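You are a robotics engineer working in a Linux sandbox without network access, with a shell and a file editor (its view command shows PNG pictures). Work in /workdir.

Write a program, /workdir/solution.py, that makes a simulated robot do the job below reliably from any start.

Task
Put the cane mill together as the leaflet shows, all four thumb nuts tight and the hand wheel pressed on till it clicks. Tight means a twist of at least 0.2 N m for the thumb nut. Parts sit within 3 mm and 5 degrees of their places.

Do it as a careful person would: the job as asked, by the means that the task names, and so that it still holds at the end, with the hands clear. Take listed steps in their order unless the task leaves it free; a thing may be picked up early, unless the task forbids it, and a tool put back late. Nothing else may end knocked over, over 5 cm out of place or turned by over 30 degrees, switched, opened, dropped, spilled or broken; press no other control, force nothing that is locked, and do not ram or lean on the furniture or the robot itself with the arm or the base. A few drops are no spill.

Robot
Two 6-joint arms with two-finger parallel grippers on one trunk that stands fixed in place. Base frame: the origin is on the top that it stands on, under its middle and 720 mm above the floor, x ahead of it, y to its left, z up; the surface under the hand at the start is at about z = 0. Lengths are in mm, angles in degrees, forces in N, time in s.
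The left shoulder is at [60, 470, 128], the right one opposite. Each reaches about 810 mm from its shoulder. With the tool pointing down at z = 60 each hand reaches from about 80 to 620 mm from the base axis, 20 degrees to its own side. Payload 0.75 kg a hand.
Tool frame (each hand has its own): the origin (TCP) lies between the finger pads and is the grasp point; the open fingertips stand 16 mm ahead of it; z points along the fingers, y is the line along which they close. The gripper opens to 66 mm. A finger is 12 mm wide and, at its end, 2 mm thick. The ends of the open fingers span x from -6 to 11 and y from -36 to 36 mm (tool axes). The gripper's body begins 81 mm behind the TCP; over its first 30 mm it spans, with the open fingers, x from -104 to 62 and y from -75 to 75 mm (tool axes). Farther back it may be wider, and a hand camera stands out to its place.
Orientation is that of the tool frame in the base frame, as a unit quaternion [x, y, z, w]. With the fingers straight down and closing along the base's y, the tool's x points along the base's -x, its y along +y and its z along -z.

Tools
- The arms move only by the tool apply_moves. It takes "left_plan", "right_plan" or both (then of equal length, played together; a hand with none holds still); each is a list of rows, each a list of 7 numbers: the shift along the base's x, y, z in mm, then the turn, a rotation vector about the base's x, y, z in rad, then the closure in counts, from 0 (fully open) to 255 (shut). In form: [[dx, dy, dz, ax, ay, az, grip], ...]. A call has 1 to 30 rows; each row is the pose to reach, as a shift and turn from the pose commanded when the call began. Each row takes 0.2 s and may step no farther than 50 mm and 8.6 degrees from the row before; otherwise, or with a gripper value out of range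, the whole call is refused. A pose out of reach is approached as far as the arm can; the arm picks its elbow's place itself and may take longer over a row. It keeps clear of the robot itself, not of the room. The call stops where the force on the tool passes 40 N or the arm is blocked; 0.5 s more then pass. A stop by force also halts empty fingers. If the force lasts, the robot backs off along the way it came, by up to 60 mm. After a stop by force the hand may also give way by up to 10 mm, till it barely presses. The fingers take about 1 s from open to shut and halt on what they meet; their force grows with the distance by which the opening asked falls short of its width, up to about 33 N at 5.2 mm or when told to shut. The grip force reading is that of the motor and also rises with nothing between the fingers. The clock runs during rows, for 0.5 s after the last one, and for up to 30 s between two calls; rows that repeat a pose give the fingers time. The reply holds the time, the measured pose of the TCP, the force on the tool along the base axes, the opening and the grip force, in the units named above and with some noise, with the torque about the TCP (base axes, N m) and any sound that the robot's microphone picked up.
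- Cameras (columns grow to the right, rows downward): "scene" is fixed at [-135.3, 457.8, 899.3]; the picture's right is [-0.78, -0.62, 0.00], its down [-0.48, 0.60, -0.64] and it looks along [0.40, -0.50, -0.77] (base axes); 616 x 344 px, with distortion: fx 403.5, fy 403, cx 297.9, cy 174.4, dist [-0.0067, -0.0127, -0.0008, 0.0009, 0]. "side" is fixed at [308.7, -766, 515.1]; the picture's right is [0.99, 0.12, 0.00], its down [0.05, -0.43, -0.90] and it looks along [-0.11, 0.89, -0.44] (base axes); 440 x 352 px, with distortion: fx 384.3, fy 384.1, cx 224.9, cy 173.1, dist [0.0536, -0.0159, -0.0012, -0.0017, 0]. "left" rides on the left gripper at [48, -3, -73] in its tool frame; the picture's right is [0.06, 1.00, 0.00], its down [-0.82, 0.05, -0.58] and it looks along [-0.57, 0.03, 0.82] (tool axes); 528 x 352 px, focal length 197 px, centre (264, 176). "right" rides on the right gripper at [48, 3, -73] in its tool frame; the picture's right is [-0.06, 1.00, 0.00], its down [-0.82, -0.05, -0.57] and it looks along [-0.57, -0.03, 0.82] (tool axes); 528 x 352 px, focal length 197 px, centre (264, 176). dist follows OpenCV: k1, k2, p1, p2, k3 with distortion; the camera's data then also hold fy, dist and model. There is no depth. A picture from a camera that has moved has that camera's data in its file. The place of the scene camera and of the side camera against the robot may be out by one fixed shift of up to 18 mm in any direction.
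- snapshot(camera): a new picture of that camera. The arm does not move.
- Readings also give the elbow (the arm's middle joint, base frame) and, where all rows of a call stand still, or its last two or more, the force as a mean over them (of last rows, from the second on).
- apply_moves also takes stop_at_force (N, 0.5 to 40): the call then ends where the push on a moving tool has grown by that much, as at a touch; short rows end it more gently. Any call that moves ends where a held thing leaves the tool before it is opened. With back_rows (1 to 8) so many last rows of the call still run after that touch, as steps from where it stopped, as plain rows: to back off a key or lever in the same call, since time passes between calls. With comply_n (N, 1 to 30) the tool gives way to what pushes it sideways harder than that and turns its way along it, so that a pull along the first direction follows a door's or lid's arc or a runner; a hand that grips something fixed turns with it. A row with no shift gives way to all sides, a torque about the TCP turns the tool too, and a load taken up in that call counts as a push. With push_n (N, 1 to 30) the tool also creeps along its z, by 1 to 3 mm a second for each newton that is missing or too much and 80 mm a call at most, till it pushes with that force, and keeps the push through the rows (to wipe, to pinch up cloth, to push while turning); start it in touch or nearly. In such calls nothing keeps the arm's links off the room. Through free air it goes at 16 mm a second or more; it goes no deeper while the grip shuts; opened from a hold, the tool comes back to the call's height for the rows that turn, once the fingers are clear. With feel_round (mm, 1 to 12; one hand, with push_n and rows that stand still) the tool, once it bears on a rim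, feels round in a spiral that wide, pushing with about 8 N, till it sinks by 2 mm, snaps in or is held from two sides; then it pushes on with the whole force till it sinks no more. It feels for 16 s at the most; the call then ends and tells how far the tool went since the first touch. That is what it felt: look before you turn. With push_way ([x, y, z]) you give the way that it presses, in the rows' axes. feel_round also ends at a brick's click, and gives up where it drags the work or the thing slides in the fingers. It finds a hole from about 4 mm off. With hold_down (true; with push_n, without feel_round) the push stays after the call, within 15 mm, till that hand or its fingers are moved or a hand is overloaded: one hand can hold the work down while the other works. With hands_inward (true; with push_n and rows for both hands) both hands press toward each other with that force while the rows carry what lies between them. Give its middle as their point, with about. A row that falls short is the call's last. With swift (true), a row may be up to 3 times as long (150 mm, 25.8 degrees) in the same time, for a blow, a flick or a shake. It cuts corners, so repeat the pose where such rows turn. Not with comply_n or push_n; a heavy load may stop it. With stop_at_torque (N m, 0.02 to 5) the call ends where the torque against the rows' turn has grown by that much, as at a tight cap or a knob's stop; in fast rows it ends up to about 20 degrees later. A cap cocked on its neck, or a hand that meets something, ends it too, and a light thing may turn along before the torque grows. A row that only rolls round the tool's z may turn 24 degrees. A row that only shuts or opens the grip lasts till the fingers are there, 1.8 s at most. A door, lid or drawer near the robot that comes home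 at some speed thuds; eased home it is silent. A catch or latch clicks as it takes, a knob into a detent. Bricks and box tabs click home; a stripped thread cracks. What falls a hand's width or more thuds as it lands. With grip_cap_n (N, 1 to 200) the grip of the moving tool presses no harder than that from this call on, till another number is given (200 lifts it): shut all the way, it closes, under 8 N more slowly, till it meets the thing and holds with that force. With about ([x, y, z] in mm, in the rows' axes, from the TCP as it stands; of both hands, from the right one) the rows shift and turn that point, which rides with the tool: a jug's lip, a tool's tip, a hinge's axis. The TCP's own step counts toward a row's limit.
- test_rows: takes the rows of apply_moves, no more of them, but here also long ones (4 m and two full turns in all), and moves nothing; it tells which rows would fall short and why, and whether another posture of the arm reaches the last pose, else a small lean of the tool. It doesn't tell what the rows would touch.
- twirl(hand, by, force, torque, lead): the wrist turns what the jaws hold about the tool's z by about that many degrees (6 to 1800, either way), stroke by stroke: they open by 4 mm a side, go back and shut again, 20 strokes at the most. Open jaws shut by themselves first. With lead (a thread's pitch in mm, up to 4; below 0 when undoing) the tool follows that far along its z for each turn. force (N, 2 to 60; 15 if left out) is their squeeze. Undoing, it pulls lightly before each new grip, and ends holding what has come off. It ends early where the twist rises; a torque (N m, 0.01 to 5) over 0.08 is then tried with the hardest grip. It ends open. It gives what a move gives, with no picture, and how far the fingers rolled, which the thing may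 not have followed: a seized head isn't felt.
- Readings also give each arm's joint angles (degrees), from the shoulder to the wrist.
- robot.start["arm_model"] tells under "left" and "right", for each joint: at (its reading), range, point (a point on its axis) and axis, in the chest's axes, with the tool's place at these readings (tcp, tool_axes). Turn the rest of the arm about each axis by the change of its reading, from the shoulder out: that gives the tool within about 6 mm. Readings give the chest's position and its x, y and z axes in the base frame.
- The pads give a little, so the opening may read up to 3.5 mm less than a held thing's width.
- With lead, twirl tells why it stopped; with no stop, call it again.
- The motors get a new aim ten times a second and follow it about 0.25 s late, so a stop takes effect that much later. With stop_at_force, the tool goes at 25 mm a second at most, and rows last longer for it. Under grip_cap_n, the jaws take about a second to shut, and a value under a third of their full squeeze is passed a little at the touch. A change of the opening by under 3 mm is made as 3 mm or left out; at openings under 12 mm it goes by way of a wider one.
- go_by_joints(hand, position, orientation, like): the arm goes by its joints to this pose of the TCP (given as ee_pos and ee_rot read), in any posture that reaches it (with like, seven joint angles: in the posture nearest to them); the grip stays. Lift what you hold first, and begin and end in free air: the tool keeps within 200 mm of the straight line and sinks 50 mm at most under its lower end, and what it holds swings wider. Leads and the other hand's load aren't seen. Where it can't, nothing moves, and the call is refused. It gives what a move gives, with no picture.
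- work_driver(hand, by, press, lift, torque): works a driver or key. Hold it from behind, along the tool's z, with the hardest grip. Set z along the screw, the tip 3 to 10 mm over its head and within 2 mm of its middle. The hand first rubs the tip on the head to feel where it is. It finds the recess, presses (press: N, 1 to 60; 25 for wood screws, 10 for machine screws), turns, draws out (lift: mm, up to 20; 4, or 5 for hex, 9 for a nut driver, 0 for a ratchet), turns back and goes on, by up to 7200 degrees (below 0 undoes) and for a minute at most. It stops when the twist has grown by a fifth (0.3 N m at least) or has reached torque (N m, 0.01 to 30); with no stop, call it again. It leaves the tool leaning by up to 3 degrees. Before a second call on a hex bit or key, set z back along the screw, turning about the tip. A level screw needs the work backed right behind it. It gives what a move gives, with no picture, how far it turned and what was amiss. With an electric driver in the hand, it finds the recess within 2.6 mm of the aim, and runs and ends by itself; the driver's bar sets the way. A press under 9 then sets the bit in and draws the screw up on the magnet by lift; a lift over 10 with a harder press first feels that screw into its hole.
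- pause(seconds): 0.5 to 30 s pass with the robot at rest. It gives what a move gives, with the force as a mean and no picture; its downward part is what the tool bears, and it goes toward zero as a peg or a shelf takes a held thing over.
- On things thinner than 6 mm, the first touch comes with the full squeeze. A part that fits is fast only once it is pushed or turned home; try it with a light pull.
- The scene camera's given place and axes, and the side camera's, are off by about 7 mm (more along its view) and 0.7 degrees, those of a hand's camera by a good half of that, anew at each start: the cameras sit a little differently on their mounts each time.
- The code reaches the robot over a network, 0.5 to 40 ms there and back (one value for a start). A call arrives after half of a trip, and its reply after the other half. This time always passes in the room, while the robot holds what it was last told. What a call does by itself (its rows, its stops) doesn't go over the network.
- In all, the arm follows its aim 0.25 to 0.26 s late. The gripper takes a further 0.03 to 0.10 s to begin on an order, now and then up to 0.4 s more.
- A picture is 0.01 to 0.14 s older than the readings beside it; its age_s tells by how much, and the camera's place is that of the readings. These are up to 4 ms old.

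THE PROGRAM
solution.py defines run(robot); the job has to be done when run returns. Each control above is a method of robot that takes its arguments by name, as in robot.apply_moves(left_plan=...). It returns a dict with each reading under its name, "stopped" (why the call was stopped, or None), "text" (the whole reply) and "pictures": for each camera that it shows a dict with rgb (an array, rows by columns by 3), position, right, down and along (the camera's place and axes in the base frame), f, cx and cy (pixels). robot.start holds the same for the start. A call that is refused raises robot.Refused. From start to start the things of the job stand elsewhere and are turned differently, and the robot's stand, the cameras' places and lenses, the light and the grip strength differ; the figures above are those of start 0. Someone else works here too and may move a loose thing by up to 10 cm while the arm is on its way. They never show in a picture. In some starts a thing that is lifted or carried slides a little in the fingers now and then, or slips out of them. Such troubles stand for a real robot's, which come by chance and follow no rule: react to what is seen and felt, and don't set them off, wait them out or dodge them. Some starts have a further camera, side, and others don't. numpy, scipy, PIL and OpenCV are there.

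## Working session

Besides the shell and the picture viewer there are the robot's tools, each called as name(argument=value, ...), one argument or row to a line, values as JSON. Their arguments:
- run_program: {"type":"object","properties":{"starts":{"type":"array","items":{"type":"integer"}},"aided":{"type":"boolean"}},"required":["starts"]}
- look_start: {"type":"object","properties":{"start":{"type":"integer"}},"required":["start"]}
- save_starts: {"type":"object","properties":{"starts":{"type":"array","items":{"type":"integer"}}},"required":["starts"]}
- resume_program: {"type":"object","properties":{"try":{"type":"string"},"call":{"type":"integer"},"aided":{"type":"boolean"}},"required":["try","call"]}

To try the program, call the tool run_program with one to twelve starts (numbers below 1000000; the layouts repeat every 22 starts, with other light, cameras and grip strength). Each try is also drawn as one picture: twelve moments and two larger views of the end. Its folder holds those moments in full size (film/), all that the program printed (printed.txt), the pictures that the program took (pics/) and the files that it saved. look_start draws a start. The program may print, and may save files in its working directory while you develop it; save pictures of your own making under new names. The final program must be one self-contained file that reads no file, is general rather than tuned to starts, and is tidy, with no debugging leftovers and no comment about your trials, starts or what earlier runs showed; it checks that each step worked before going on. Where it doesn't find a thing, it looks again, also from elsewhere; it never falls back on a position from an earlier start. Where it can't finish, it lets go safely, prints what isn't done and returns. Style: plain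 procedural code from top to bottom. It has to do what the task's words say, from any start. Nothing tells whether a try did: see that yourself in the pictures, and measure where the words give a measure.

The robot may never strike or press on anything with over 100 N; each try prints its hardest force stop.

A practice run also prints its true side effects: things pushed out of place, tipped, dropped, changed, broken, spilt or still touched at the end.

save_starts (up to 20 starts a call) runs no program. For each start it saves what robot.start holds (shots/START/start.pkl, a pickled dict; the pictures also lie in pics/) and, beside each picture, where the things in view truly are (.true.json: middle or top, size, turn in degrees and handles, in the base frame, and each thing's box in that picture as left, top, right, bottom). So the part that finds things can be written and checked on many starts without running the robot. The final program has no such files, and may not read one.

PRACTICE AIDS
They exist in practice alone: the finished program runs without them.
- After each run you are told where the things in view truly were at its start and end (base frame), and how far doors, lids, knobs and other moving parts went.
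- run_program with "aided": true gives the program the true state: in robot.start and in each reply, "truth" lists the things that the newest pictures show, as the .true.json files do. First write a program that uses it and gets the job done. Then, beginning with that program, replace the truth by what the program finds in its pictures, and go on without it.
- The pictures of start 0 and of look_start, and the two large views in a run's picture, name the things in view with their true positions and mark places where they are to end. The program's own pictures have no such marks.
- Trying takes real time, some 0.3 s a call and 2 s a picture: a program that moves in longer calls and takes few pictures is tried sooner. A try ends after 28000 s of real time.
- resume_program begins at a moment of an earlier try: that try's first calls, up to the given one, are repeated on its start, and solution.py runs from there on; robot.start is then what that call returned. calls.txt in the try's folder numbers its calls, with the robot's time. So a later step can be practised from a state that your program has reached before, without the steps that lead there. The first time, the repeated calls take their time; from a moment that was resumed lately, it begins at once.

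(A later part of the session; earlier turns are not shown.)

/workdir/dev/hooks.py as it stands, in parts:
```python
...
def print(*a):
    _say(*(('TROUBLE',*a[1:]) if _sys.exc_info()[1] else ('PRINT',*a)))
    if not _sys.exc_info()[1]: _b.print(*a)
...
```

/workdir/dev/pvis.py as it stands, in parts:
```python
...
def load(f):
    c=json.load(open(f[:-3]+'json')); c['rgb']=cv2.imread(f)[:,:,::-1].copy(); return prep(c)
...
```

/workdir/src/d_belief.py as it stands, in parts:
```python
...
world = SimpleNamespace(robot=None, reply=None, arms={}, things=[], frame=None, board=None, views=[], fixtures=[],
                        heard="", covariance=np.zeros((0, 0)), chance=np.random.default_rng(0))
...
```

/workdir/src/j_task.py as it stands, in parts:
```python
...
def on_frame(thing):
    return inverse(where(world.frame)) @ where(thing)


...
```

run_program(
  starts=[55,56,57,58,60,61,62,63,66,67],
)

```text
start 55: the program ran to its end; ended at 1369 s after 1037 calls; force stops 0; side effects: none; picture: runs/047_start55/film.png
truly, at the start (base frame, mm): cane mill frame middle [260.0, 38.0, 93.0], turned -91.0 degrees; short roller middle [107.0, 266.0, 35.0], turned -1.0 degrees; long roller middle [181.0, 264.0, 35.0], turned -1.0 degrees; juice pan middle [291.0, 198.0, 24.0], turned -91.0 degrees; nylon block middle [297.0, 328.0, 33.0], turned -91.0 degrees; brass saddle middle [288.0, -114.0, 24.0], turned -91.0 degrees; nylon block middle [297.0, 273.0, 33.0], turned -91.0 degrees; brass saddle middle [153.0, -113.0, 24.0], turned -91.0 degrees; mill cover middle [290.0, -217.0, 23.0], turned -91.0 degrees; thumb nut middle [118.0, 129.0, 20.0], turned -91.0 degrees; thumb nut middle [118.0, 69.0, 20.0], turned -91.0 degrees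; thumb nut middle [117.0, 9.0, 20.0], turned -91.0 degrees; thumb nut middle [117.0, -51.0, 20.0], turned -91.0 degrees; hand wheel middle [147.0, -218.0, 41.0], turned -91.0 degrees; cane mill leaflet middle [493.0, 27.0, 333.0], turned -90.0 degrees; cane mill board middle [215.0, 38.0, 12.0], turned -91.0 degrees
truly, at the end (base frame, mm): cane mill frame middle [260.0, 38.0, 93.0], turned -91.0 degrees; short roller middle [260.0, 44.0, 86.0], turned -1.0 degrees; long roller middle [259.0, 30.0, 128.0], turned -1.0 degrees; juice pan middle [260.0, 38.0, 44.0], turned -90.0 degrees; nylon block middle [260.0, 79.0, 108.0], turned -91.0 degrees; brass saddle middle [259.0, 79.0, 141.0], turned 90.0 degrees; nylon block middle [259.0, -2.0, 108.0], turned -91.0 degrees; brass saddle middle [259.0, -2.0, 141.0], turned 89.0 degrees; mill cover middle [259.0, 38.0, 164.0], turned -91.0 degrees; thumb nut middle [233.0, 79.0, 165.0], turned -98.0 degrees; thumb nut middle [287.0, 78.0, 165.0], turned 82.0 degrees; thumb nut middle [232.0, -1.0, 165.0], turned -150.0 degrees; thumb nut middle [286.0, -2.0, 165.0], turned -150.0 degrees; hand wheel middle [257.0, -51.0, 128.0], turned 179.0 degrees; cane mill board middle [215.0, 39.0, 12.0], turned -91.0 degrees; cane mill leaflet middle [493.0, 27.0, 333.0], turned -90.0 degrees
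The mill is put together.

start 56: the program ran to its end; ended at 1373 s after 1034 calls; force stops 0; side effects: none; picture: runs/047_start56/film.png
truly, at the start (base frame, mm): cane mill frame middle [259.0, 21.0, 93.0], turned -92.0 degrees; short roller middle [112.0, 254.0, 35.0], turned -2.0 degrees; long roller middle [186.0, 250.0, 35.0], turned -2.0 degrees; juice pan middle [294.0, 180.0, 24.0], turned -92.0 degrees; nylon block middle [304.0, 310.0, 33.0], turned -92.0 degrees; brass saddle middle [284.0, -131.0, 24.0], turned -92.0 degrees; nylon block middle [302.0, 255.0, 33.0], turned -92.0 degrees; brass saddle middle [149.0, -127.0, 24.0], turned -92.0 degrees; mill cover middle [284.0, -234.0, 23.0], turned -92.0 degrees; thumb nut middle [120.0, 116.0, 20.0], turned -92.0 degrees; thumb nut middle [118.0, 56.0, 20.0], turned -92.0 degrees; thumb nut middle [116.0, -4.0, 20.0], turned -92.0 degrees; thumb nut middle [114.0, -64.0, 20.0], turned -92.0 degrees; hand wheel middle [141.0, -231.0, 41.0], turned -92.0 degrees; cane mill leaflet middle [492.0, -7.0, 333.0], turned -90.0 degrees; cane mill board middle [214.0, 23.0, 12.0], turned -92.0 degrees
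truly, at the end (base frame, mm): cane mill frame middle [259.0, 21.0, 93.0], turned -92.0 degrees; short roller middle [259.0, 27.0, 86.0], turned -2.0 degrees; long roller middle [258.0, 13.0, 128.0], turned -2.0 degrees; juice pan middle [258.0, 22.0, 44.0], turned -92.0 degrees; nylon block middle [260.0, 62.0, 108.0], turned -92.0 degrees; brass saddle middle [260.0, 62.0, 141.0], turned 88.0 degrees; nylon block middle [257.0, -18.0, 108.0], turned -92.0 degrees; brass saddle middle [257.0, -19.0, 141.0], turned -92.0 degrees; mill cover middle [259.0, 20.0, 164.0], turned -92.0 degrees; thumb nut middle [234.0, 62.0, 165.0], turned 11.0 degrees; thumb nut middle [287.0, 60.0, 165.0], turned 21.0 degrees; thumb nut middle [231.0, -18.0, 165.0], turned -151.0 degrees; thumb nut middle [285.0, -20.0, 165.0], turned 88.0 degrees; hand wheel middle [256.0, -68.0, 127.0], turned -2.0 degrees; cane mill board middle [214.0, 23.0, 12.0], turned -92.0 degrees
The mill is put together.

start 57: the program ran to its end; ended at 1431 s after 1113 calls; force stops 0; side effects: none; picture: runs/047_start57/film.png
truly, at the start (base frame, mm): cane mill frame middle [275.0, -17.0, 93.0], turned -86.0 degrees; short roller middle [104.0, 198.0, 35.0], turned 4.0 degrees; long roller middle [178.0, 202.0, 35.0], turned 4.0 degrees; juice pan middle [293.0, 144.0, 24.0], turned -86.0 degrees; nylon block middle [289.0, 274.0, 33.0], turned -86.0 degrees; brass saddle middle [316.0, -167.0, 24.0], turned -86.0 degrees; nylon block middle [293.0, 220.0, 33.0], turned -86.0 degrees; brass saddle middle [181.0, -177.0, 24.0], turned -86.0 degrees; mill cover middle [326.0, -269.0, 23.0], turned -86.0 degrees; thumb nut middle [127.0, 62.0, 20.0], turned -86.0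 degrees; thumb nut middle [131.0, 2.0, 20.0], turned -86.0 degrees; thumb nut middle [135.0, -58.0, 20.0], turned -86.0 degrees; thumb nut middle [140.0, -117.0, 20.0], turned -86.0 degrees; hand wheel middle [184.0, -281.0, 41.0], turned -86.0 degrees; cane mill leaflet middle [487.0, 44.0, 333.0], turned -90.0 degrees; cane mill board middle [230.0, -21.0, 12.0], turned -86.0 degrees
truly, at the end (base frame, mm): cane mill frame middle [271.0, -12.0, 93.0], turned -89.0 degrees; short roller middle [271.0, -6.0, 86.0], turned 1.0 degrees; long roller middle [271.0, -21.0, 128.0], turned 1.0 degrees; juice pan middle [271.0, -12.0, 44.0], turned -88.0 degrees; nylon block middle [270.0, 28.0, 108.0], turned -89.0 degrees; brass saddle middle [270.0, 27.0, 141.0], turned -89.0 degrees; nylon block middle [271.0, -53.0, 108.0], turned -89.0 degrees; brass saddle middle [271.0, -53.0, 141.0], turned -89.0 degrees; mill cover middle [270.0, -13.0, 164.0], turned -89.0 degrees; thumb nut middle [243.0, 27.0, 165.0], turned 2.0 degrees; thumb nut middle [297.0, 28.0, 165.0], turned 166.0 degrees; thumb nut middle [245.0, -53.0, 165.0], turned -161.0 degrees; thumb nut middle [299.0, -52.0, 165.0], turned -128.0 degrees; hand wheel middle [271.0, -101.0, 128.0], turned -179.0 degrees; cane mill board middle [230.0, -20.0, 12.0], turned -86.0 degrees; cane mill leaflet middle [487.0, 44.0, 333.0], turned -90.0 degrees
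The mill is put together.

start 58: the program ran to its end; ended at 1543 s after 1157 calls; force stops 0; side effects: none; picture: runs/047_start58/film.png
truly, at the start (base frame, mm): cane mill frame middle [272.0, 26.0, 93.0], turned -87.0 degrees; short roller middle [105.0, 245.0, 35.0], turned 3.0 degrees; long roller middle [179.0, 247.0, 35.0], turned 3.0 degrees; juice pan middle [293.0, 187.0, 24.0], turned -87.0 degrees; nylon block middle [291.0, 317.0, 33.0], turned -87.0 degrees; brass saddle middle [310.0, -124.0, 24.0], turned -87.0 degrees; nylon block middle [294.0, 263.0, 33.0], turned -87.0 degrees; brass saddle middle [175.0, -131.0, 24.0], turned -87.0 degrees; mill cover middle [318.0, -227.0, 23.0], turned -87.0 degrees; thumb nut middle [125.0, 108.0, 20.0], turned -87.0 degrees; thumb nut middle [128.0, 49.0, 20.0], turned -87.0 degrees; thumb nut middle [131.0, -11.0, 20.0], turned -87.0 degrees; thumb nut middle [134.0, -71.0, 20.0], turned -87.0 degrees; hand wheel middle [175.0, -236.0, 41.0], turned -87.0 degrees; cane mill leaflet middle [499.0, 39.0, 333.0], turned -90.0 degrees; cane mill board middle [227.0, 24.0, 12.0], turned -87.0 degrees
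truly, at the end (base frame, mm): cane mill frame middle [272.0, 27.0, 93.0], turned -87.0 degrees; short roller middle [271.0, 31.0, 86.0], turned 3.0 degrees; long roller middle [272.0, 19.0, 128.0], turned 3.0 degrees; juice pan middle [271.0, 26.0, 44.0], turned -88.0 degrees; nylon block middle [269.0, 66.0, 108.0], turned -87.0 degrees; brass saddle middle [269.0, 67.0, 141.0], turned 93.0 degrees; nylon block middle [273.0, -14.0, 108.0], turned -87.0 degrees; brass saddle middle [273.0, -14.0, 141.0], turned 93.0 degrees; mill cover middle [272.0, 26.0, 164.0], turned -87.0 degrees; thumb nut middle [243.0, 65.0, 165.0], turned 22.0 degrees; thumb nut middle [296.0, 68.0, 165.0], turned 71.0 degrees; thumb nut middle [247.0, -15.0, 165.0], turned -158.0 degrees; thumb nut middle [301.0, -12.0, 165.0], turned 69.0 degrees; hand wheel middle [277.0, -62.0, 127.0], turned 3.0 degrees; cane mill board middle [227.0, 24.0, 12.0], turned -87.0 degrees; cane mill leaflet middle [499.0, 39.0, 333.0], turned -90.0 degrees
The mill is put together.

start 60: the program ran to its end; ended at 1387 s after 1037 calls; force stops 0; side effects: none; picture: runs/047_start60/film.png
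truly, at the start (base frame, mm): cane mill frame middle [252.0, 26.0, 93.0], turned -92.0 degrees; short roller middle [103.0, 257.0, 35.0], turned -2.0 degrees; long roller middle [177.0, 254.0, 35.0], turned -2.0 degrees; juice pan middle [286.0, 186.0, 24.0], turned -92.0 degrees; nylon block middle [294.0, 315.0, 33.0], turned -92.0 degrees; brass saddle middle [277.0, -126.0, 24.0], turned -92.0 degrees; nylon block middle [293.0, 260.0, 33.0], turned -92.0 degrees; brass saddle middle [143.0, -123.0, 24.0], turned -92.0 degrees; mill cover middle [278.0, -229.0, 23.0], turned -92.0 degrees; thumb nut middle [112.0, 120.0, 20.0], turned -92.0 degrees; thumb nut middle [110.0, 60.0, 20.0], turned -92.0 degrees; thumb nut middle [109.0, 0.0, 20.0], turned -92.0 degrees; thumb nut middle [107.0, -60.0, 20.0], turned -92.0 degrees; hand wheel middle [135.0, -227.0, 41.0], turned -92.0 degrees; cane mill leaflet middle [493.0, 6.0, 333.0], turned -92.0 degrees
truly, at the end (base frame, mm): cane mill frame middle [251.0, 27.0, 93.0], turned -92.0 degrees; short roller middle [251.0, 31.0, 86.0], turned -2.0 degrees; long roller middle [251.0, 17.0, 128.0], turned -1.0 degrees; juice pan middle [251.0, 26.0, 44.0], turned -92.0 degrees; nylon block middle [252.0, 67.0, 108.0], turned 88.0 degrees; brass saddle middle [252.0, 67.0, 141.0], turned 89.0 degrees; nylon block middle [250.0, -13.0, 108.0], turned 88.0 degrees; brass saddle middle [251.0, -13.0, 141.0], turned -91.0 degrees; mill cover middle [250.0, 26.0, 164.0], turned -92.0 degrees; thumb nut middle [225.0, 67.0, 165.0], turned -157.0 degrees; thumb nut middle [279.0, 66.0, 165.0], turned 33.0 degrees; thumb nut middle [223.0, -12.0, 165.0], turned -74.0 degrees; thumb nut middle [277.0, -14.0, 165.0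], turned -155.0 degrees; hand wheel middle [251.0, -64.0, 128.0], turned -1.0 degrees; cane mill board middle [206.0, 28.0, 12.0], turned -92.0 degrees
The mill is put together.

start 61: the program ran to its end; ended at 1378 s after 1082 calls; force stops 0; side effects: none; picture: runs/047_start61/film.png
truly, at the start (base frame, mm): cane mill frame middle [256.0, 47.0, 93.0], turned -90.0 degrees; short roller middle [102.0, 274.0, 35.0], turned 0.0 degrees; long roller middle [176.0, 273.0, 35.0], turned 0.0 degrees; juice pan middle [286.0, 207.0, 24.0], turned -90.0 degrees; nylon block middle [291.0, 337.0, 33.0], turned -90.0 degrees; brass saddle middle [287.0, -105.0, 24.0], turned -90.0 degrees; nylon block middle [291.0, 282.0, 33.0], turned -90.0 degrees; brass saddle middle [152.0, -105.0, 24.0], turned -90.0 degrees; mill cover middle [290.0, -208.0, 23.0], turned -90.0 degrees; thumb nut middle [114.0, 137.0, 20.0], turned -90.0 degrees; thumb nut middle [114.0, 77.0, 20.0], turned -90.0 degrees; thumb nut middle [114.0, 17.0, 20.0], turned -90.0 degrees; thumb nut middle [115.0, -43.0, 20.0], turned -90.0 degrees; hand wheel middle [147.0, -209.0, 41.0], turned -90.0 degrees; cane mill leaflet middle [495.0, 14.0, 333.0], turned -88.0 degrees; cane mill board middle [211.0, 47.0, 12.0], turned -90.0 degrees
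truly, at the end (base frame, mm): cane mill frame middle [256.0, 48.0, 93.0], turned -90.0 degrees; short roller middle [256.0, 54.0, 86.0], turned 0.0 degrees; long roller middle [256.0, 37.0, 128.0], turned 0.0 degrees; juice pan middle [258.0, 49.0, 44.0], turned -90.0 degrees; nylon block middle [256.0, 87.0, 108.0], turned 90.0 degrees; brass saddle middle [256.0, 89.0, 141.0], turned -91.0 degrees; nylon block middle [256.0, 7.0, 108.0], turned -90.0 degrees; brass saddle middle [255.0, 7.0, 141.0], turned 89.0 degrees; mill cover middle [256.0, 47.0, 164.0], turned -90.0 degrees; thumb nut middle [230.0, 88.0, 165.0], turned -138.0 degrees; thumb nut middle [284.0, 88.0, 165.0], turned -147.0 degrees; thumb nut middle [229.0, 8.0, 165.0], turned -129.0 degrees; thumb nut middle [283.0, 8.0, 165.0], turned -168.0 degrees; hand wheel middle [257.0, -43.0, 128.0], turned 0.0 degrees; cane mill board middle [212.0, 47.0, 12.0], turned -90.0 degrees
The mill is put together.

start 62: the program ran to its end; ended at 1557 s after 1177 calls; force stops 0; side effects: none; picture: runs/047_start62/film.png
truly, at the start (base frame, mm): cane mill frame middle [269.0, -30.0, 93.0], turned -88.0 degrees; short roller middle [109.0, 193.0, 35.0], turned 1.0 degrees; long roller middle [183.0, 194.0, 35.0], turned 1.0 degrees; juice pan middle [295.0, 131.0, 24.0], turned -88.0 degrees; nylon block middle [296.0, 261.0, 33.0], turned -88.0 degrees; brass saddle middle [303.0, -181.0, 24.0], turned -88.0 degrees; nylon block middle [298.0, 206.0, 33.0], turned -88.0 degrees; brass saddle middle [168.0, -184.0, 24.0], turned -88.0 degrees; mill cover middle [309.0, -284.0, 23.0], turned -88.0 degrees; thumb nut middle [125.0, 56.0, 20.0], turned -88.0 degrees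; thumb nut middle [126.0, -4.0, 20.0], turned -88.0 degrees; thumb nut middle [128.0, -63.0, 20.0], turned -88.0 degrees; thumb nut middle [129.0, -123.0, 20.0], turned -88.0 degrees; hand wheel middle [166.0, -289.0, 41.0], turned -88.0 degrees; cane mill leaflet middle [502.0, 15.0, 333.0], turned -87.0 degrees; cane mill board middle [224.0, -31.0, 12.0], turned -88.0 degrees
truly, at the end (base frame, mm): cane mill frame middle [268.0, -28.0, 93.0], turned -89.0 degrees; short roller middle [268.0, -23.0, 86.0], turned 1.0 degrees; long roller middle [268.0, -36.0, 128.0], turned 1.0 degrees; juice pan middle [270.0, -26.0, 44.0], turned -89.0 degrees; nylon block middle [267.0, 12.0, 108.0], turned -89.0 degrees; brass saddle middle [268.0, 11.0, 141.0], turned -89.0 degrees; nylon block middle [268.0, -69.0, 108.0], turned -89.0 degrees; brass saddle middle [268.0, -69.0, 141.0], turned 91.0 degrees; mill cover middle [268.0, -29.0, 164.0], turned -90.0 degrees; thumb nut middle [241.0, 11.0, 165.0], turned -99.0 degrees; thumb nut middle [295.0, 12.0, 165.0], turned 12.0 degrees; thumb nut middle [242.0, -69.0, 165.0], turned 119.0 degrees; thumb nut middle [296.0, -68.0, 165.0], turned 31.0 degrees; hand wheel middle [270.0, -117.0, 127.0], turned 1.0 degrees; cane mill board middle [224.0, -31.0, 12.0], turned -89.0 degrees
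The mill is put together.

start 63: the program ran to its end; ended at 1424 s after 1132 calls; force stops 0; side effects: none; picture: runs/047_start63/film.png
truly, at the start (base frame, mm): cane mill frame middle [255.0, -12.0, 93.0], turned -93.0 degrees; short roller middle [111.0, 222.0, 35.0], turned -3.0 degrees; long roller middle [185.0, 217.0, 35.0], turned -3.0 degrees; juice pan middle [292.0, 146.0, 24.0], turned -93.0 degrees; nylon block middle [303.0, 276.0, 33.0], turned -93.0 degrees; brass saddle middle [277.0, -165.0, 24.0], turned -93.0 degrees; nylon block middle [301.0, 221.0, 33.0], turned -93.0 degrees; brass saddle middle [142.0, -159.0, 24.0], turned -93.0 degrees; mill cover middle [275.0, -268.0, 23.0], turned -93.0 degrees; thumb nut middle [117.0, 85.0, 20.0], turned -93.0 degrees; thumb nut middle [114.0, 25.0, 20.0], turned -93.0 degrees; thumb nut middle [111.0, -35.0, 20.0], turned -93.0 degrees; thumb nut middle [108.0, -95.0, 20.0], turned -93.0 degrees; hand wheel middle [132.0, -263.0, 41.0], turned -93.0 degrees; cane mill leaflet middle [511.0, 28.0, 333.0], turned -90.0 degrees; cane mill board middle [210.0, -10.0, 12.0], turned -93.0 degrees
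truly, at the end (base frame, mm): cane mill frame middle [255.0, -12.0, 93.0], turned -93.0 degrees; short roller middle [255.0, -6.0, 86.0], turned -3.0 degrees; long roller middle [254.0, -19.0, 128.0], turned -3.0 degrees; juice pan middle [255.0, -10.0, 44.0], turned -93.0 degrees; nylon block middle [257.0, 29.0, 108.0], turned -93.0 degrees; brass saddle middle [256.0, 28.0, 141.0], turned 88.0 degrees; nylon block middle [253.0, -53.0, 108.0], turned 87.0 degrees; brass saddle middle [253.0, -53.0, 141.0], turned -93.0 degrees; mill cover middle [255.0, -13.0, 164.0], turned 87.0 degrees; thumb nut middle [230.0, 29.0, 165.0], turned -60.0 degrees; thumb nut middle [284.0, 27.0, 165.0], turned 39.0 degrees; thumb nut middle [226.0, -50.0, 165.0], turned -168.0 degrees; thumb nut middle [280.0, -53.0, 165.0], turned 147.0 degrees; hand wheel middle [249.0, -99.0, 128.0], turned 177.0 degrees; cane mill board middle [210.0, -10.0, 12.0], turned -93.0 degrees
The mill is put together.

start 66: the program ran to its end; ended at 1440 s after 1070 calls; force stops 0; side effects: none; picture: runs/047_start66/film.png
truly, at the start (base frame, mm): cane mill frame middle [266.0, -3.0, 93.0], turned -94.0 degrees; short roller middle [127.0, 234.0, 35.0], turned -4.0 degrees; long roller middle [201.0, 227.0, 35.0], turned -4.0 degrees; juice pan middle [307.0, 155.0, 24.0], turned -94.0 degrees; nylon block middle [321.0, 284.0, 33.0], turned -94.0 degrees; brass saddle middle [286.0, -157.0, 24.0], turned -94.0 degrees; nylon block middle [317.0, 229.0, 33.0], turned -94.0 degrees; brass saddle middle [152.0, -148.0, 24.0], turned -94.0 degrees; mill cover middle [283.0, -260.0, 23.0], turned -94.0 degrees; thumb nut middle [131.0, 96.0, 20.0], turned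 -94.0 degrees; thumb nut middle [127.0, 36.0, 20.0], turned -94.0 degrees; thumb nut middle [123.0, -24.0, 20.0], turned -94.0 degrees; thumb nut middle [119.0, -84.0, 20.0], turned -94.0 degrees; hand wheel middle [140.0, -252.0, 41.0], turned -94.0 degrees; cane mill leaflet middle [497.0, 23.0, 333.0], turned -88.0 degrees; cane mill board middle [222.0, 0.0, 12.0], turned -94.0 degrees
truly, at the end (base frame, mm): cane mill frame middle [266.0, -2.0, 93.0], turned -94.0 degrees; short roller middle [266.0, 3.0, 86.0], turned -4.0 degrees; long roller middle [265.0, -10.0, 128.0], turned -4.0 degrees; juice pan middle [267.0, -2.0, 44.0], turned -95.0 degrees; nylon block middle [268.0, 39.0, 108.0], turned -94.0 degrees; brass saddle middle [269.0, 39.0, 141.0], turned -94.0 degrees; nylon block middle [263.0, -42.0, 108.0], turned -94.0 degrees; brass saddle middle [263.0, -43.0, 141.0], turned -94.0 degrees; mill cover middle [265.0, -3.0, 164.0], turned -94.0 degrees; thumb nut middle [242.0, 40.0, 165.0], turned 2.0 degrees; thumb nut middle [296.0, 36.0, 165.0], turned 12.0 degrees; thumb nut middle [236.0, -40.0, 165.0], turned -63.0 degrees; thumb nut middle [290.0, -44.0, 165.0], turned 62.0 degrees; hand wheel middle [258.0, -90.0, 130.0], turned 176.0 degrees; cane mill board middle [222.0, 0.0, 12.0], turned -94.0 degrees
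The mill is put together.

start 67: the program ran to its end; ended at 1401 s after 1104 calls; force stops 0; side effects: none; picture: runs/047_start67/film.png
truly, at the start (base frame, mm): cane mill frame middle [254.0, -5.0, 93.0], turned -88.0 degrees; short roller middle [92.0, 217.0, 35.0], turned 2.0 degrees; long roller middle [166.0, 218.0, 35.0], turned 2.0 degrees; juice pan middle [279.0, 156.0, 24.0], turned -88.0 degrees; nylon block middle [279.0, 286.0, 33.0], turned -88.0 degrees; brass saddle middle [289.0, -156.0, 24.0], turned -88.0 degrees; nylon block middle [281.0, 231.0, 33.0], turned -88.0 degrees; brass saddle middle [154.0, -160.0, 24.0], turned -88.0 degrees; mill cover middle [295.0, -259.0, 23.0], turned -88.0 degrees; thumb nut middle [109.0, 80.0, 20.0], turned -88.0 degrees; thumb nut middle [111.0, 20.0, 20.0], turned -88.0 degrees; thumb nut middle [113.0, -39.0, 20.0], turned -88.0 degrees; thumb nut middle [115.0, -99.0, 20.0], turned -88.0 degrees; hand wheel middle [152.0, -265.0, 41.0], turned -88.0 degrees; cane mill leaflet middle [502.0, -3.0, 333.0], turned -93.0 degrees; cane mill board middle [209.0, -6.0, 12.0], turned -88.0 degrees
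truly, at the end (base frame, mm): cane mill frame middle [253.0, -4.0, 93.0], turned -88.0 degrees; short roller middle [253.0, 0.0, 86.0], turned 2.0 degrees; long roller middle [253.0, -13.0, 128.0], turned 1.0 degrees; juice pan middle [253.0, -4.0, 44.0], turned -89.0 degrees; nylon block middle [252.0, 36.0, 108.0], turned -89.0 degrees; brass saddle middle [252.0, 35.0, 141.0], turned 91.0 degrees; nylon block middle [254.0, -45.0, 108.0], turned 91.0 degrees; brass saddle middle [254.0, -45.0, 141.0], turned -88.0 degrees; mill cover middle [252.0, -6.0, 164.0], turned -88.0 degrees; thumb nut middle [225.0, 35.0, 165.0], turned 33.0 degrees; thumb nut middle [279.0, 36.0, 165.0], turned 42.0 degrees; thumb nut middle [228.0, -45.0, 165.0], turned -140.0 degrees; thumb nut middle [281.0, -44.0, 165.0], turned 58.0 degrees; hand wheel middle [255.0, -93.0, 127.0], turned 1.0 degrees; cane mill board middle [209.0, -6.0, 12.0], turned -88.0 degrees
The mill is put together.
```

```bash
cd /workdir; python3 dev/rep.py 047 2>&1 | cut -c1-330; python3 - <<'EOF'
import sys; sys.path.insert(0,'dev')
import os; os.chdir('dev')
from lib import *
for d in sorted(glob.glob('/workdir/runs/04[57]_*')):
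    cps=sorted(glob.glob(d+'/cp*.pkl'),key=lambda n:int(n.split('cp')[-1][:-4])); out=[]
    for cp in (cps[1],cps[2],cps[-1]):
        vars(world).update(pickle.load(open(cp,'rb'))[0])
        g=lambda k:on_frame(next(t for t in world.things if t.kind==k))[:3,3]
        out.append(g('pan')[:2].round(1))
    print(d[-11:],'pan',*out,'short',g('short roller')[1].round(1),'long',g('long roller')[1].round(1),'wheel',(g('wheel')[1]+59.8).round(1))
EOF
```

```text
047_start55 1037 calls 1317s twist |31|30|28|37|28|23|39|23 wheel [ -0.3 -59. 116.5]
    213 PLAN_SHIFTING 85.9s right cost 7.6 grip 0.1 skew 0,0 z[ -5.6 5.6 -56.7] goal [255.6 -96.8 12. ]; 999 wheel: snap; 1037 PRINT The mill is put together.
047_start56 1034 calls 1248s twist |19 28|32|36|24|31|31|40|39 wheel [ -1. -59. 116.9]
    207 PLAN_SHIFTING 49.4s right cost 10.9 grip 0.1 skew 0,0 z[ 0.3 8. -56.7] goal [ 216. -138.4 12. ]; 995 wheel: snap; 1034 PRINT The mill is put together.
047_start57 1113 calls 1322s twist |36|25|39|38|35|34|36|43 wheel [ -0.6 -59.7 117.6]
    131 PLAN_SHIFTING 11.9s left cost 6.4 grip 0.0 skew 0,0 z[ -0. -0. -57.3] goal [227.2 158.2 11.9]; 1073 wheel: snap; 1113 PRINT The mill is put together.
047_start58 1157 calls 1404s twist |43|26|20 33|16 40|36|29|27|41 wheel [ 0.7 -60.4 116.8]
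    215 PLAN_SHIFTING 83.8s right cost 14.1 grip 2.4 skew 0,0 z[ -1.3 23.3 -52.3] goal [ 244.5 -134.1 11.9]; 326 the cover isn't seen where it should be; 341 FIND_AGAIN 11.2s cover [ 324.1 -162.1 12. ] [ 42.6 -192.6 0. ] t[-0.1 0. ] y-0.3; 1114 wheel: snap; 1157 PRINT The mill is put together.
047_start60 1037 calls 1288s twist |22 34|19 34|30|28|32|38|30|33 wheel [ -0.3 -59.2 116.1]
    218 PLAN_SHIFTING 40.9s right cost 11.3 grip 0.1 skew 0,0 z[ 0.2 8. -56.7] goal [ 213.3 -134.1 11.9]; 996 wheel: snap; 1037 PRINT The mill is put together.
047_start61 1082 calls 1313s twist |29|33|27|32|34|28|43|20 38 wheel [ -0.6 -60.3 116.2]
    213 PLAN_SHIFTING 79.9s right cost 7.7 grip 0.1 skew 0,0 z[ -5.7 5.6 -56.7] goal [259.1 -94.2 12. ]; 1039 wheel: snap; 1082 PRINT The mill is put together.
047_start62 1177 calls 1452s twist |26|31|38|35|20 17 31|32|17 34|19 36 wheel [ 0.2 -60.1 116.7]
    138 PLAN_SHIFTING 14.1s left cost 5.0 grip 0.1 skew 0,0 z[ 0.2 -8. -56.7] goal [228.1 129.3 11.9]; 513 there is no room for the fingers round the nut; 518 PLAN_SHIFTING 32.5s left cost 34.4 grip 12.0 skew 13,12 z[ -0. 0. -57.3] goal [228.6 109.4 12. ]; 1137 wheel: snap; 1177 PRINT The mill is put together.
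047_start63 1132 calls 1309s twist |16 31|28|23|34|22 27|36|39|30 wheel [ -0.1 -58.5 117.7]
    132 PLAN_SHIFTING 16.7s left cost 5.7 grip 0.0 skew 0,0 z[ 0. 0. -57.3] goal [230.7 167.4 12. ]; 1092 wheel: snap; 1132 PRINT The mill is put together.
047_start66 1070 calls 1344s twist |32|31|26|41|21 45|31|34|46 wheel [ 1.1 -59.7 116.5]
    216 PLAN_SHIFTING 59.9s right cost 17.6 grip 6.6 skew -20,0 z[-15.5 17.4 -52.3] goal [162. 147.7 12. ]; 1030 wheel: snap; 1070 PRINT The mill is put together.
047_start67 1104 calls 1264s twist |35|30|16 39|30|15 29|18 38|48|19 39 wheel [ -1.2 -59.3 116.6]
    116 PLAN_SHIFTING 7.9s left cost 5.9 grip 0.0 skew 0,0 z[ -0. -0. -57.3] goal [217.6 170.6 12. ]; 1063 wheel: snap; 1104 PRINT The mill is put together.
045_start44 pan [-0.1  0.8] [-0.5  1.2] [-0.5  1.6] short 1.2 long 0.0 wheel 0.6
045_start45 pan [-0.7  0.2] [-1.1  0.6] [-0.5  1.2] short 1.3 long 0.0 wheel 0.4
045_start46 pan [ 0.1 -1.3] [ 0.2 -1.8] [ 0.4 -2.5] short 1.1 long -0.0 wheel -1.3
045_start47 pan [-0.4 -1. ] [-0.5 -0.5] [-0.4 -0.1] short -0.7 long -0.0 wheel 1.2
045_start48 pan [-0.1 -1.7] [-0.3 -2. ] [-0.2 -2.5] short 0.7 long -0.1 wheel -1.7
045_start49 pan [-0.3  0.7] [0.3 0.1] [0.4 0.2] short -0.8 long 0.0 wheel -197.3
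045_start50 pan [-0.2 -0.3] [-0.3  0.3] [-0.4  0.1] short -0.3 long -0.0 wheel -0.3
045_start51 pan [ 0.3 -0. ] [0.1 0.1] [0.1 0.2] short 0.8 long 0.0 wheel 1.0
045_start53 pan [-0.8 -1.2] [-0.1 -0.8] [-0.2 -1. ] short 0.9 long 0.0 wheel 1.1
045_start54 pan [-0.3  0.3] [-0.8  0.5] [-0.8  1.4] short -0.8 long 0.0 wheel -0.4
047_start55 pan [ 0.2 -1.7] [ 0.5 -1.8] [ 0.7 -0.7] short 0.4 long 0.0 wheel 0.5
047_start56 pan [ 0.2 -1.3] [ 0.1 -2.1] [-0.1 -2.1] short -0.0 long -0.0 wheel 1.0
047_start57 pan [-0.2 -0.2] [-0.3 -0.2] [-0.3 -0.1] short 0.5 long 0.0 wheel 0.6
047_start58 pan [-0.4 -2.4] [-0.8 -2.1] [-0.7 -1.9] short -0.7 long 0.0 wheel 1.0
047_start60 pan [-0.4 -1.9] [-0.4 -1.9] [-0.5 -1.3] short -1.2 long -0.0 wheel -0.3
047_start61 pan [ 0.6 -0.5] [ 0.7 -0.6] [ 0.6 -0.5] short 0.2 long -0.0 wheel -1.3
047_start62 pan [1.1 1.4] [1.1 1.5] [1.3 1.9] short 0.5 long 0.0 wheel 0.8
047_start63 pan [0.2 0. ] [ 1.1 -0.2] [0.7 0.3] short 0.5 long -0.0 wheel 1.9
047_start66 pan [ 0.3 -0.5] [ 0.6 -0.2] [ 0.6 -0.1] short -0.7 long 0.0 wheel 1.1
047_start67 pan [-0.2 -1.5] [-0.6 -1.4] [-0.5 -1.2] short -0.6 long 0.0 wheel 1.2
```

```bash
cd /workdir && cat src/e_vision.py | sed -n 1,160p; cat dev/see.py; python3 dev/tr.py 045_start51 38 86 1 | cut -c1-150
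```

```text
# ---------------------------------------------------------------- matching shapes with pictures

def make_view(arm, picture):
    rgb = np.asarray(picture["rgb"])
    lab = cv2.cvtColor(cv2.GaussianBlur(rgb.astype("f4"), (0, 0), 0.6) / 255, cv2.COLOR_RGB2Lab)
    weighted = lab * np.float32([1.0, 1.3, 1.3])
    view = SimpleNamespace(arm=arm, joints=joints_now(arm), at=where(arm) @ arm.mount,
                           focal=picture["f"], size=np.array(rgb.shape[1::-1]),
                           centre=np.array([picture["cx"], picture["cy"]]) - 0.5, rgb=rgb,
                           dx=cv2.Scharr(weighted, -1, 1, 0, scale=1 / 32),
                           dy=cv2.Scharr(weighted, -1, 0, 1, scale=1 / 32),
                           colours=colour_maps(lab), fingers=np.zeros(rgb.shape[:2], bool))
    view.edge_maps = edge_maps(view)
    return view


def colour_maps(lab):
    """For each material, how much each pixel looks like it. The wood in the picture sets the scale."""
    light = lab[..., 0]
    red, yellow = lab[..., 1] / (light + 16), lab[..., 2] / (light + 16)
    wood = yellow[(yellow > 0.15) & (yellow < 0.45) & (red > -0.05) & (red < 0.2) & (light > 40)]
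    yellow = yellow / (np.median(wood) if len(wood) > 500 else 0.28)
    grey, glare = abs(red) < 0.09, 0.5 * (light > 96)
    maps = {"green": red < -0.17, "red": red > 0.27, "brass": np.maximum((yellow > 1.5) & (abs(red) < 0.25), glare),
            "steel": grey & (yellow < 0.5) & (light > 22),
            "nylon": (grey & (light > 45)) * np.interp(yellow, [0.45, 0.6, 0.8, 0.9], [1, 0.4, 0.4, 0])}
    return {colour: values.astype("f2") for colour, values in maps.items()}


def silhouette(view, pieces, at):
    """The pixels that these convex pieces cover, and a few more around them."""
    mask = np.zeros(view.size[::-1], "u1")
    for points in pieces:
        points = place(at, points[place(inverse(view.at) @ at, points)[:, 2] > 4])
        if len(points):
            cv2.fillConvexPoly(mask, cv2.convexHull(project(view, points).round().astype("i4")), 1)
    return cv2.dilate(mask, np.ones((7, 7))) > 0


def edge_maps(view):
    """For eight directions, how near each pixel is to an edge across that direction."""
    maps = []
    for angle in np.arange(8) * np.pi / 8:
        cos, sin = np.float32(np.cos(angle)), np.float32(np.sin(angle))
        across = np.linalg.norm(cos * view.dx + sin * view.dy, axis=2)
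        along = np.linalg.norm(cos * view.dy - sin * view.dx, axis=2)
        edge = np.maximum(across - 1.5 * along, 0) ** 2
        edge = cv2.GaussianBlur(cv2.dilate(edge / (edge + 9), np.ones((3, 3))), (0, 0), 1.6)
        maps.append(edge - 0.7 * cv2.blur(edge, (31, 31)))
    return np.array(maps, "f2")


def project(view, points):
    seen = place(inverse(view.at), points)
    return seen[..., :2] / np.maximum(seen[..., 2:], 1) * view.focal + view.centre


def pixel_of(view, pixels):
    """Row and column indices for pixels, kept within the picture."""
    pixels = np.clip(pixels, 0, view.size - 1).round().astype(int)
    return pixels[..., 1], pixels[..., 0]


def edge_score(view, pixels, normals):
    """For each set of pixels, how well it lies on edges with these normals."""
    directions = np.round(np.arctan2(normals[:, 1], normals[:, 0]) * 8 / np.pi).astype(int) % 8
    return view.edge_maps[(directions, *pixel_of(view, pixels))].mean(axis=-1, dtype="f4")


def in_sight(view, points, blinds):
    """Which points are in the picture and behind neither the fingers nor one of the (shape, pose) blinds."""
    pixels = project(view, points)
    free = ((pixels > 3) & (pixels < view.size - 4)).all(axis=1) & ~view.fingers[pixel_of(view, pixels)]
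    free &= (points - view.at[:3, 3]) @ view.at[:3, 2] > 15
    for shape, at in blinds:
        if free.any():
            free[free] = ~shadowed(shape, at, view.at[:3, 3], points[free])
    return free


def edges_in_sight(view, shape, at, blinds):
    """The shape's visible edge points, in its own axes, and their edges' normals in the picture."""
    points, tangents, radii = shape.edges[:, :3], shape.edges[:, 3:6], shape.edges[:, 6:]
    sight = place(inverse(at), view.at[:3, 3]) - points
    square = sight - tangents * (sight * tangents).sum(axis=1, keepdims=True)
    sine = np.minimum(abs(radii) / (np.linalg.norm(square, axis=1, keepdims=True) + 1e-9), 1)
    points = points + radii * np.sqrt(1 - sine ** 2) * np.cross(tangents, unit(square)) + abs(radii) * sine * unit(square)
    keep = in_sight(view, place(at, points), [(shape, at)] + blinds) & (abs((unit(sight) * tangents).sum(axis=1)) < 0.96)
    keep[keep] = ~shadowed(shape, at, view.at[:3, 3], place(at, points[keep] + 9 * unit(sight[keep])), 0.4)
    run = unit(project(view, place(at, points[keep] + tangents[keep])) - project(view, place(at, points[keep])))
    return points[keep], run[:, ::-1] * [-1, 1]


def slopes(view, at, points, normals):
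    """How far each point moves along its normal in the picture, for a step of the pose."""
    seen = place(inverse(view.at) @ at, points)
    pull = np.column_stack([normals, -(normals * seen[:, :2]).sum(axis=1) / seen[:, 2]]) * view.focal / seen[:, 2:]
    pull = pull @ view.at[:3, :3].T
    return np.hstack([pull, np.cross(points @ at[:3, :3].T, pull)])


def edges_across(view, pixels, normals, reach):
    """Offsets and strengths of the picture's edges along each normal."""
    offsets, runs = np.arange(-reach, reach + 0.1, 0.5), normals[:, ::-1] * [1, -1]
    spots = (pixels[:, None] + offsets[:, None] * normals[:, None]).astype("f4")
    dx, dy = [sum(cv2.remap(image, spots + np.float32(side * runs[:, None]), None, cv2.INTER_LINEAR)
                  for side in (-1, 0, 1)) / 3 for image in (view.dx, view.dy)]
    across = np.linalg.norm(dx * normals[:, None, :1] + dy * normals[:, None, 1:], axis=2)
    along = np.linalg.norm(dx * runs[:, None, :1] + dy * runs[:, None, 1:], axis=2)
    before, here, after = across[:, :-2], across[:, 1:-1], across[:, 2:]
    peak = (here > before) & (here >= after) & (along[:, 1:-1] < 0.6 * here)
    offsets = offsets[1:-1] + peak * 0.25 * (before - after) / np.minimum(before - 2 * here + after, -1e-6)
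    return offsets, peak * here ** 2 / (here ** 2 + 2.0 ** 2) * (1 + here / 40)


def refine(view, shape, at, blinds, expected, covariance, blur):
    """Draws the shape onto the nearest edges, from a blur of that many pixels down to a sharp match."""
    prior = np.linalg.inv(covariance)
    for width in (blur, 1.0):
        points, normals = edges_in_sight(view, shape, at, blinds)
        if len(points) < 10:
            return SimpleNamespace(at=at, count=0, quality=0.0, merit=0.0)
        pixels = project(view, place(at, points))
        offsets, strengths = edges_across(view, pixels, normals, np.ceil(2.5 * width))
        for sigma in np.geomspace(width, max(0.7, width / 3), 7):
            misses = offsets - ((project(view, place(at, points)) - pixels) * normals).sum(axis=1, keepdims=True)
            shares = strengths * np.exp(-0.5 * (misses / sigma) ** 2)
            support = shares.sum(axis=1)
            misses, trust = (shares * misses).sum(axis=1) / (support + 1e-9), support / (support + 0.25)
            slope = slopes(view, at, points, normals)
            weighted = slope.T * trust / max(sigma, 0.7) ** 2 * 40 / (40 + 0.3 * len(points))
            weight, pull = weighted @ slope, weighted @ misses
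            at = nudge(at, np.linalg.solve(weight + prior, 1.4 * pull + prior @ gap(at, expected)))
    strayed = gap(expected, at)
    unbiased = nudge(at, np.linalg.solve(weight + 1e-3 * prior, prior @ strayed))
    return SimpleNamespace(at=at, unbiased=unbiased, weight=weight, count=len(points), quality=trust.mean(),
                           merit=(trust - 0.3).sum() - 0.3 * strayed @ prior @ strayed)


def match_shape(view, shape, expected, covariance, blinds):
    """The best match of a shape that is near the expected pose, as near as the covariance tells."""
    points, normals = edges_in_sight(view, shape, expected, blinds)
    if len(points) < 10:
        return SimpleNamespace(at=expected, count=0, quality=0.0, merit=0.0)
    slope = slopes(view, expected, points, normals)
    doubt = np.sqrt(((slope @ covariance) * slope).sum(axis=1).mean())
    starts = [expected]
    if doubt > 1.5:
        some = slice(None, None, 1 + len(points) // 200)
        steps = world.chance.multivariate_normal(np.zeros(6), 1.5 * covariance, int(min(40 * doubt ** 2, 4000)))
        moved = (points[some] @ expected[:3, :3].T) @ turn(steps[:, 3:]).transpose(0, 2, 1)
        pixels = project(view, moved + (expected[:3, 3] + steps[:, :3])[:, None])
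        scores = edge_score(view, pixels, normals[some])
        for _ in range(2 if doubt < 4 else 5):
            best = scores.argmax()
            starts.append(nudge(expected, steps[best]))
            scores[np.linalg.norm(pixels - pixels[best], axis=2).mean(axis=1) < 3] = -1
    blur = np.clip(doubt, 1.2, 3.0)
    return max((refine(view, shape, at, blinds, expected, covariance, blur) for at in starts), key=lambda m: m.merit)
# see.py run call,call,... [cols] [scale] [crop] : overlay of what was believed after these looks
from lib import *
def looks(run):
    out={}
    with open(f'/workdir/runs/{run}/looks.pkl','rb') as f:
        while True:
            try: r=pickle.load(f); out[r[0]]=r
            except Exception: return out
def pic(run,n,h):
    fs=sorted(glob.glob(f'/workdir/runs/{run}/pics/*_{h}.png'),key=lambda f:abs(int(os.path.basename(f).split('_')[0])-n-1))
    return cv2.imread(fs[0])[:,:,::-1].copy()
def view_of(run,rec):
    n,h,at,f,c,things,tool,opening=rec[:8]; rgb=cv2.imdecode(rec[8],1)
    lab=cv2.cvtColor(cv2.GaussianBlur(rgb.astype("f4"),(0,0),0.6)/255,cv2.COLOR_RGB2Lab); w=lab*np.float32([1,1.3,1.3])
    v=SimpleNamespace(at=at,focal=f,centre=c,size=np.array(rgb.shape[1::-1]),rgb=rgb,lab=lab,colours=colour_maps(lab),dx=cv2.Scharr(w,-1,1,0,scale=1/32),dy=cv2.Scharr(w,-1,0,1,scale=1/32))
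    v.edge_maps=edge_maps(v); v.fingers=silhouette(v,[p for _,p in finger_solids(opening,-1)+finger_solids(opening,1)],tool)
    return v
if __name__=='__main__':
    run=sys.argv[1]; L=looks(run); ims=[]; a=sys.argv[3:]+[None]*4; sc=float(a[1] or 1.5)
    for n in sys.argv[2].split(','):
        plain=n.endswith('p'); n=int(n.rstrip('p')); n=min(L,key=lambda k:abs(k-n)); v=view_of(run,L[n])
        im=draw(v,[] if plain else [(SHAPES[k],T) for k,T,_ in L[n][5]],sc)
        if a[2]: x0,y0,x1,y1=[int(float(t)*sc) for t in a[2].split(',')]; im=im[y0:y1,x0:x1].copy()
        cv2.putText(im,str(n),(4,16),0,0.6,(0,255,255),2); ims.append(im)
    if os.path.exists('/tmp/m.png'): os.remove('/tmp/m.png')
    mont(ims,int(a[0] or 2))
38 LOOK r fr+76 bo+78
38 SEARCH 20.6s wheel 0.77 [160.5 -289.2 12.8] [0 0 1]
38 SEARCH 11.0s cover 0.77 [302.9 -287.6 12.8] [0 0 1]
38 SEARCH 12.0s saddle 0.81 [164.6 -185.6 12.1] [0 0 1]
38 SEARCH 10.4s saddle 0.79 [300.7 -183.6 11.7] [0 -0.1 1 ]
38 SEARCH 2.9s nut 0.82 [126.8 -63.6 10.7] [0 0 1]
38 SEARCH 4.0s nut 0.82 [127.1 -124.9 10.7] [0 0 1]
38 SEARCH 4.4s nut 0.81 [126.4 55.9 11 ] [0 0 1]
38 SEARCH 3.8s nut 0.74 [127.2 -4.3 11.8] [0 0 1]
38 SEARCH 10.9s pan 0.72 [298.9 121 2.4] [0.1 0.1 1 ]
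38 SEARCH 22.4s short roller 0.63 [113.8 188.5 34.6] [0 1 0]
38 SEARCH 19.2s short roller 0.61 [187.9 201.3 36.5] [0 1 0]
38 SEARCH 11.0s block 0.79 [303.7 202.5 13.2] [0 0 1]
38 SEARCH 6.9s block 0.76 [304.1 258.4 12.2] [0 0 1]
38 228s STEP fit juice pan
43 LOOK l fr+75 pa+75 lo+55
45 LOOK l fr+73 pa+79 lo+60
52 LOOK l nu+61 pa+65* lo+53 pa[31.7 158.5 46.8] t[0.3 -0.8] y-0.4
52 PICK_UP 31.6s None pan left cost 6.0 grip 0.1 skew 0,0 z[0.2 -4.9 -57.1] goal [269.5 -32.5 32.1] slip [0.2 0.4 0.2 0.1 0.6 0 ]
54 LOOK l fr+76 bo+81 nu+77 nu+82 pa+77* pa[2.9 -8.6 184.3] t[-0.4 0.6] y0.0
57 LOOK l fr+75 bo+82 nu+81 nu+81 nu+72 pa+79* pa[-1.7 0.9 169 ] t[0.4 -0.6] y-0.1
62 LOOK l fr+69 bo+84 nu+78 nu+83 pa+72* pa[-0.7 2.2 76.9] t[0.3 -0.9] y-0.4
68 LOOK l fr+69 nu+72 nu+76 pa[-0.6 1.6 20.6] t[0.1 -0.3] y-0.4
76 LOOK l fr+70 bo+78 nu+79 nu+81 nu+70 pa+80
76 LET_GO 7.9s pan True [0.3 0 18.7] t[0.7 -2.3] y-0.2 frame [268.8 -33.2 12.5]
76 300s STEP fit short roller
79 LOOK l fr+69 bo+79 nu+66 nu+82 nu+83 lo+63 sh+67
83 LOOK l fr+65 bo+78 nu+68 nu+83 nu+73 lo+73 sh+68
```

```bash
cd /workdir/dev && python3 see.py 045_start51 57,57p,76,76p 2 2.4 130,0,400,200
```

```text
(no output)
```

View /tmp/m.png

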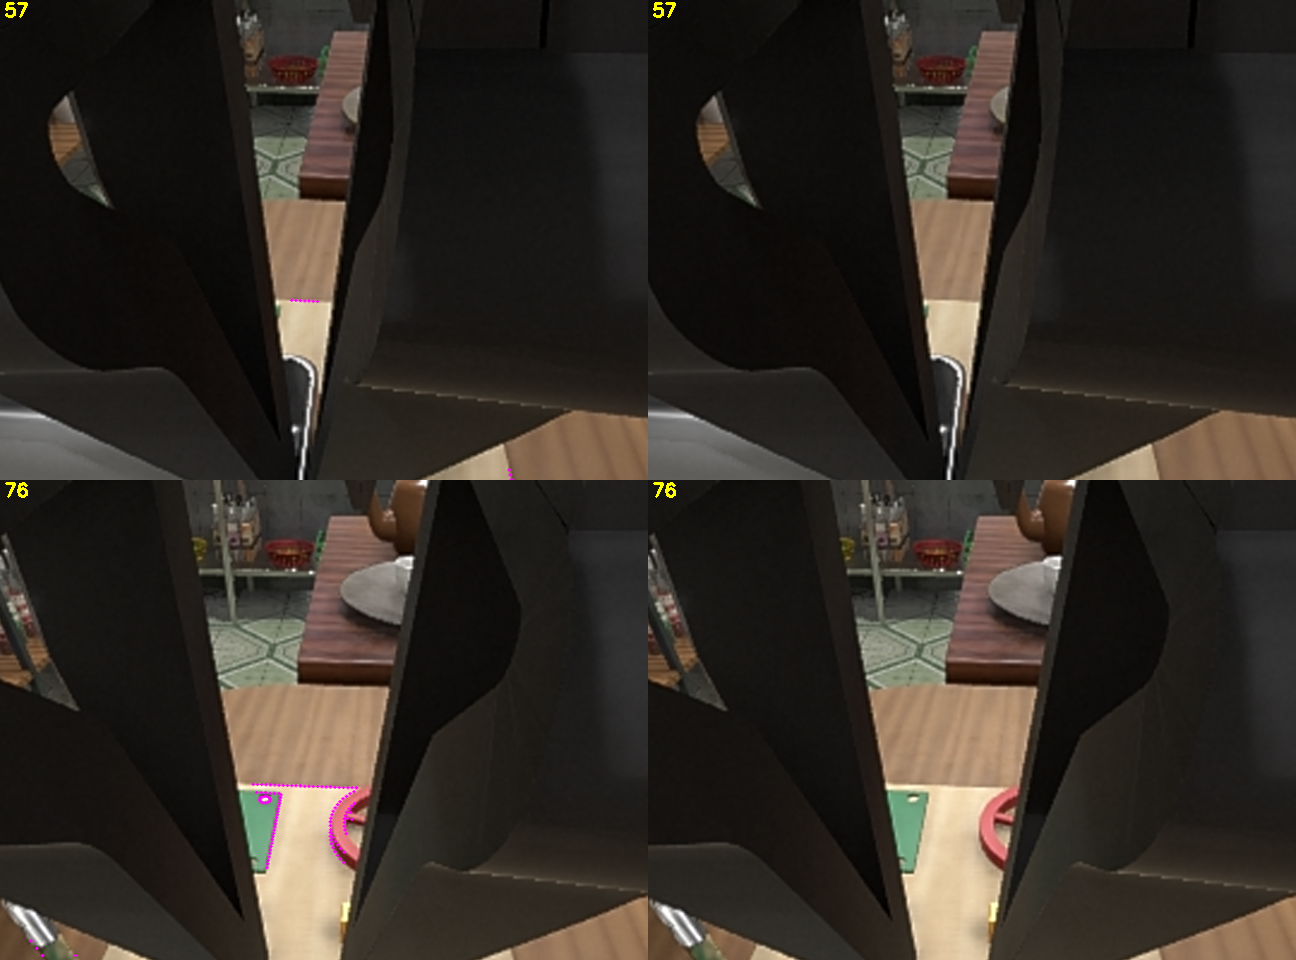

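```bash
cd /workdir/dev && python3 see.py 045_start51 76,76p 1 4 40,190,330,320
```

```text
(no output)
```

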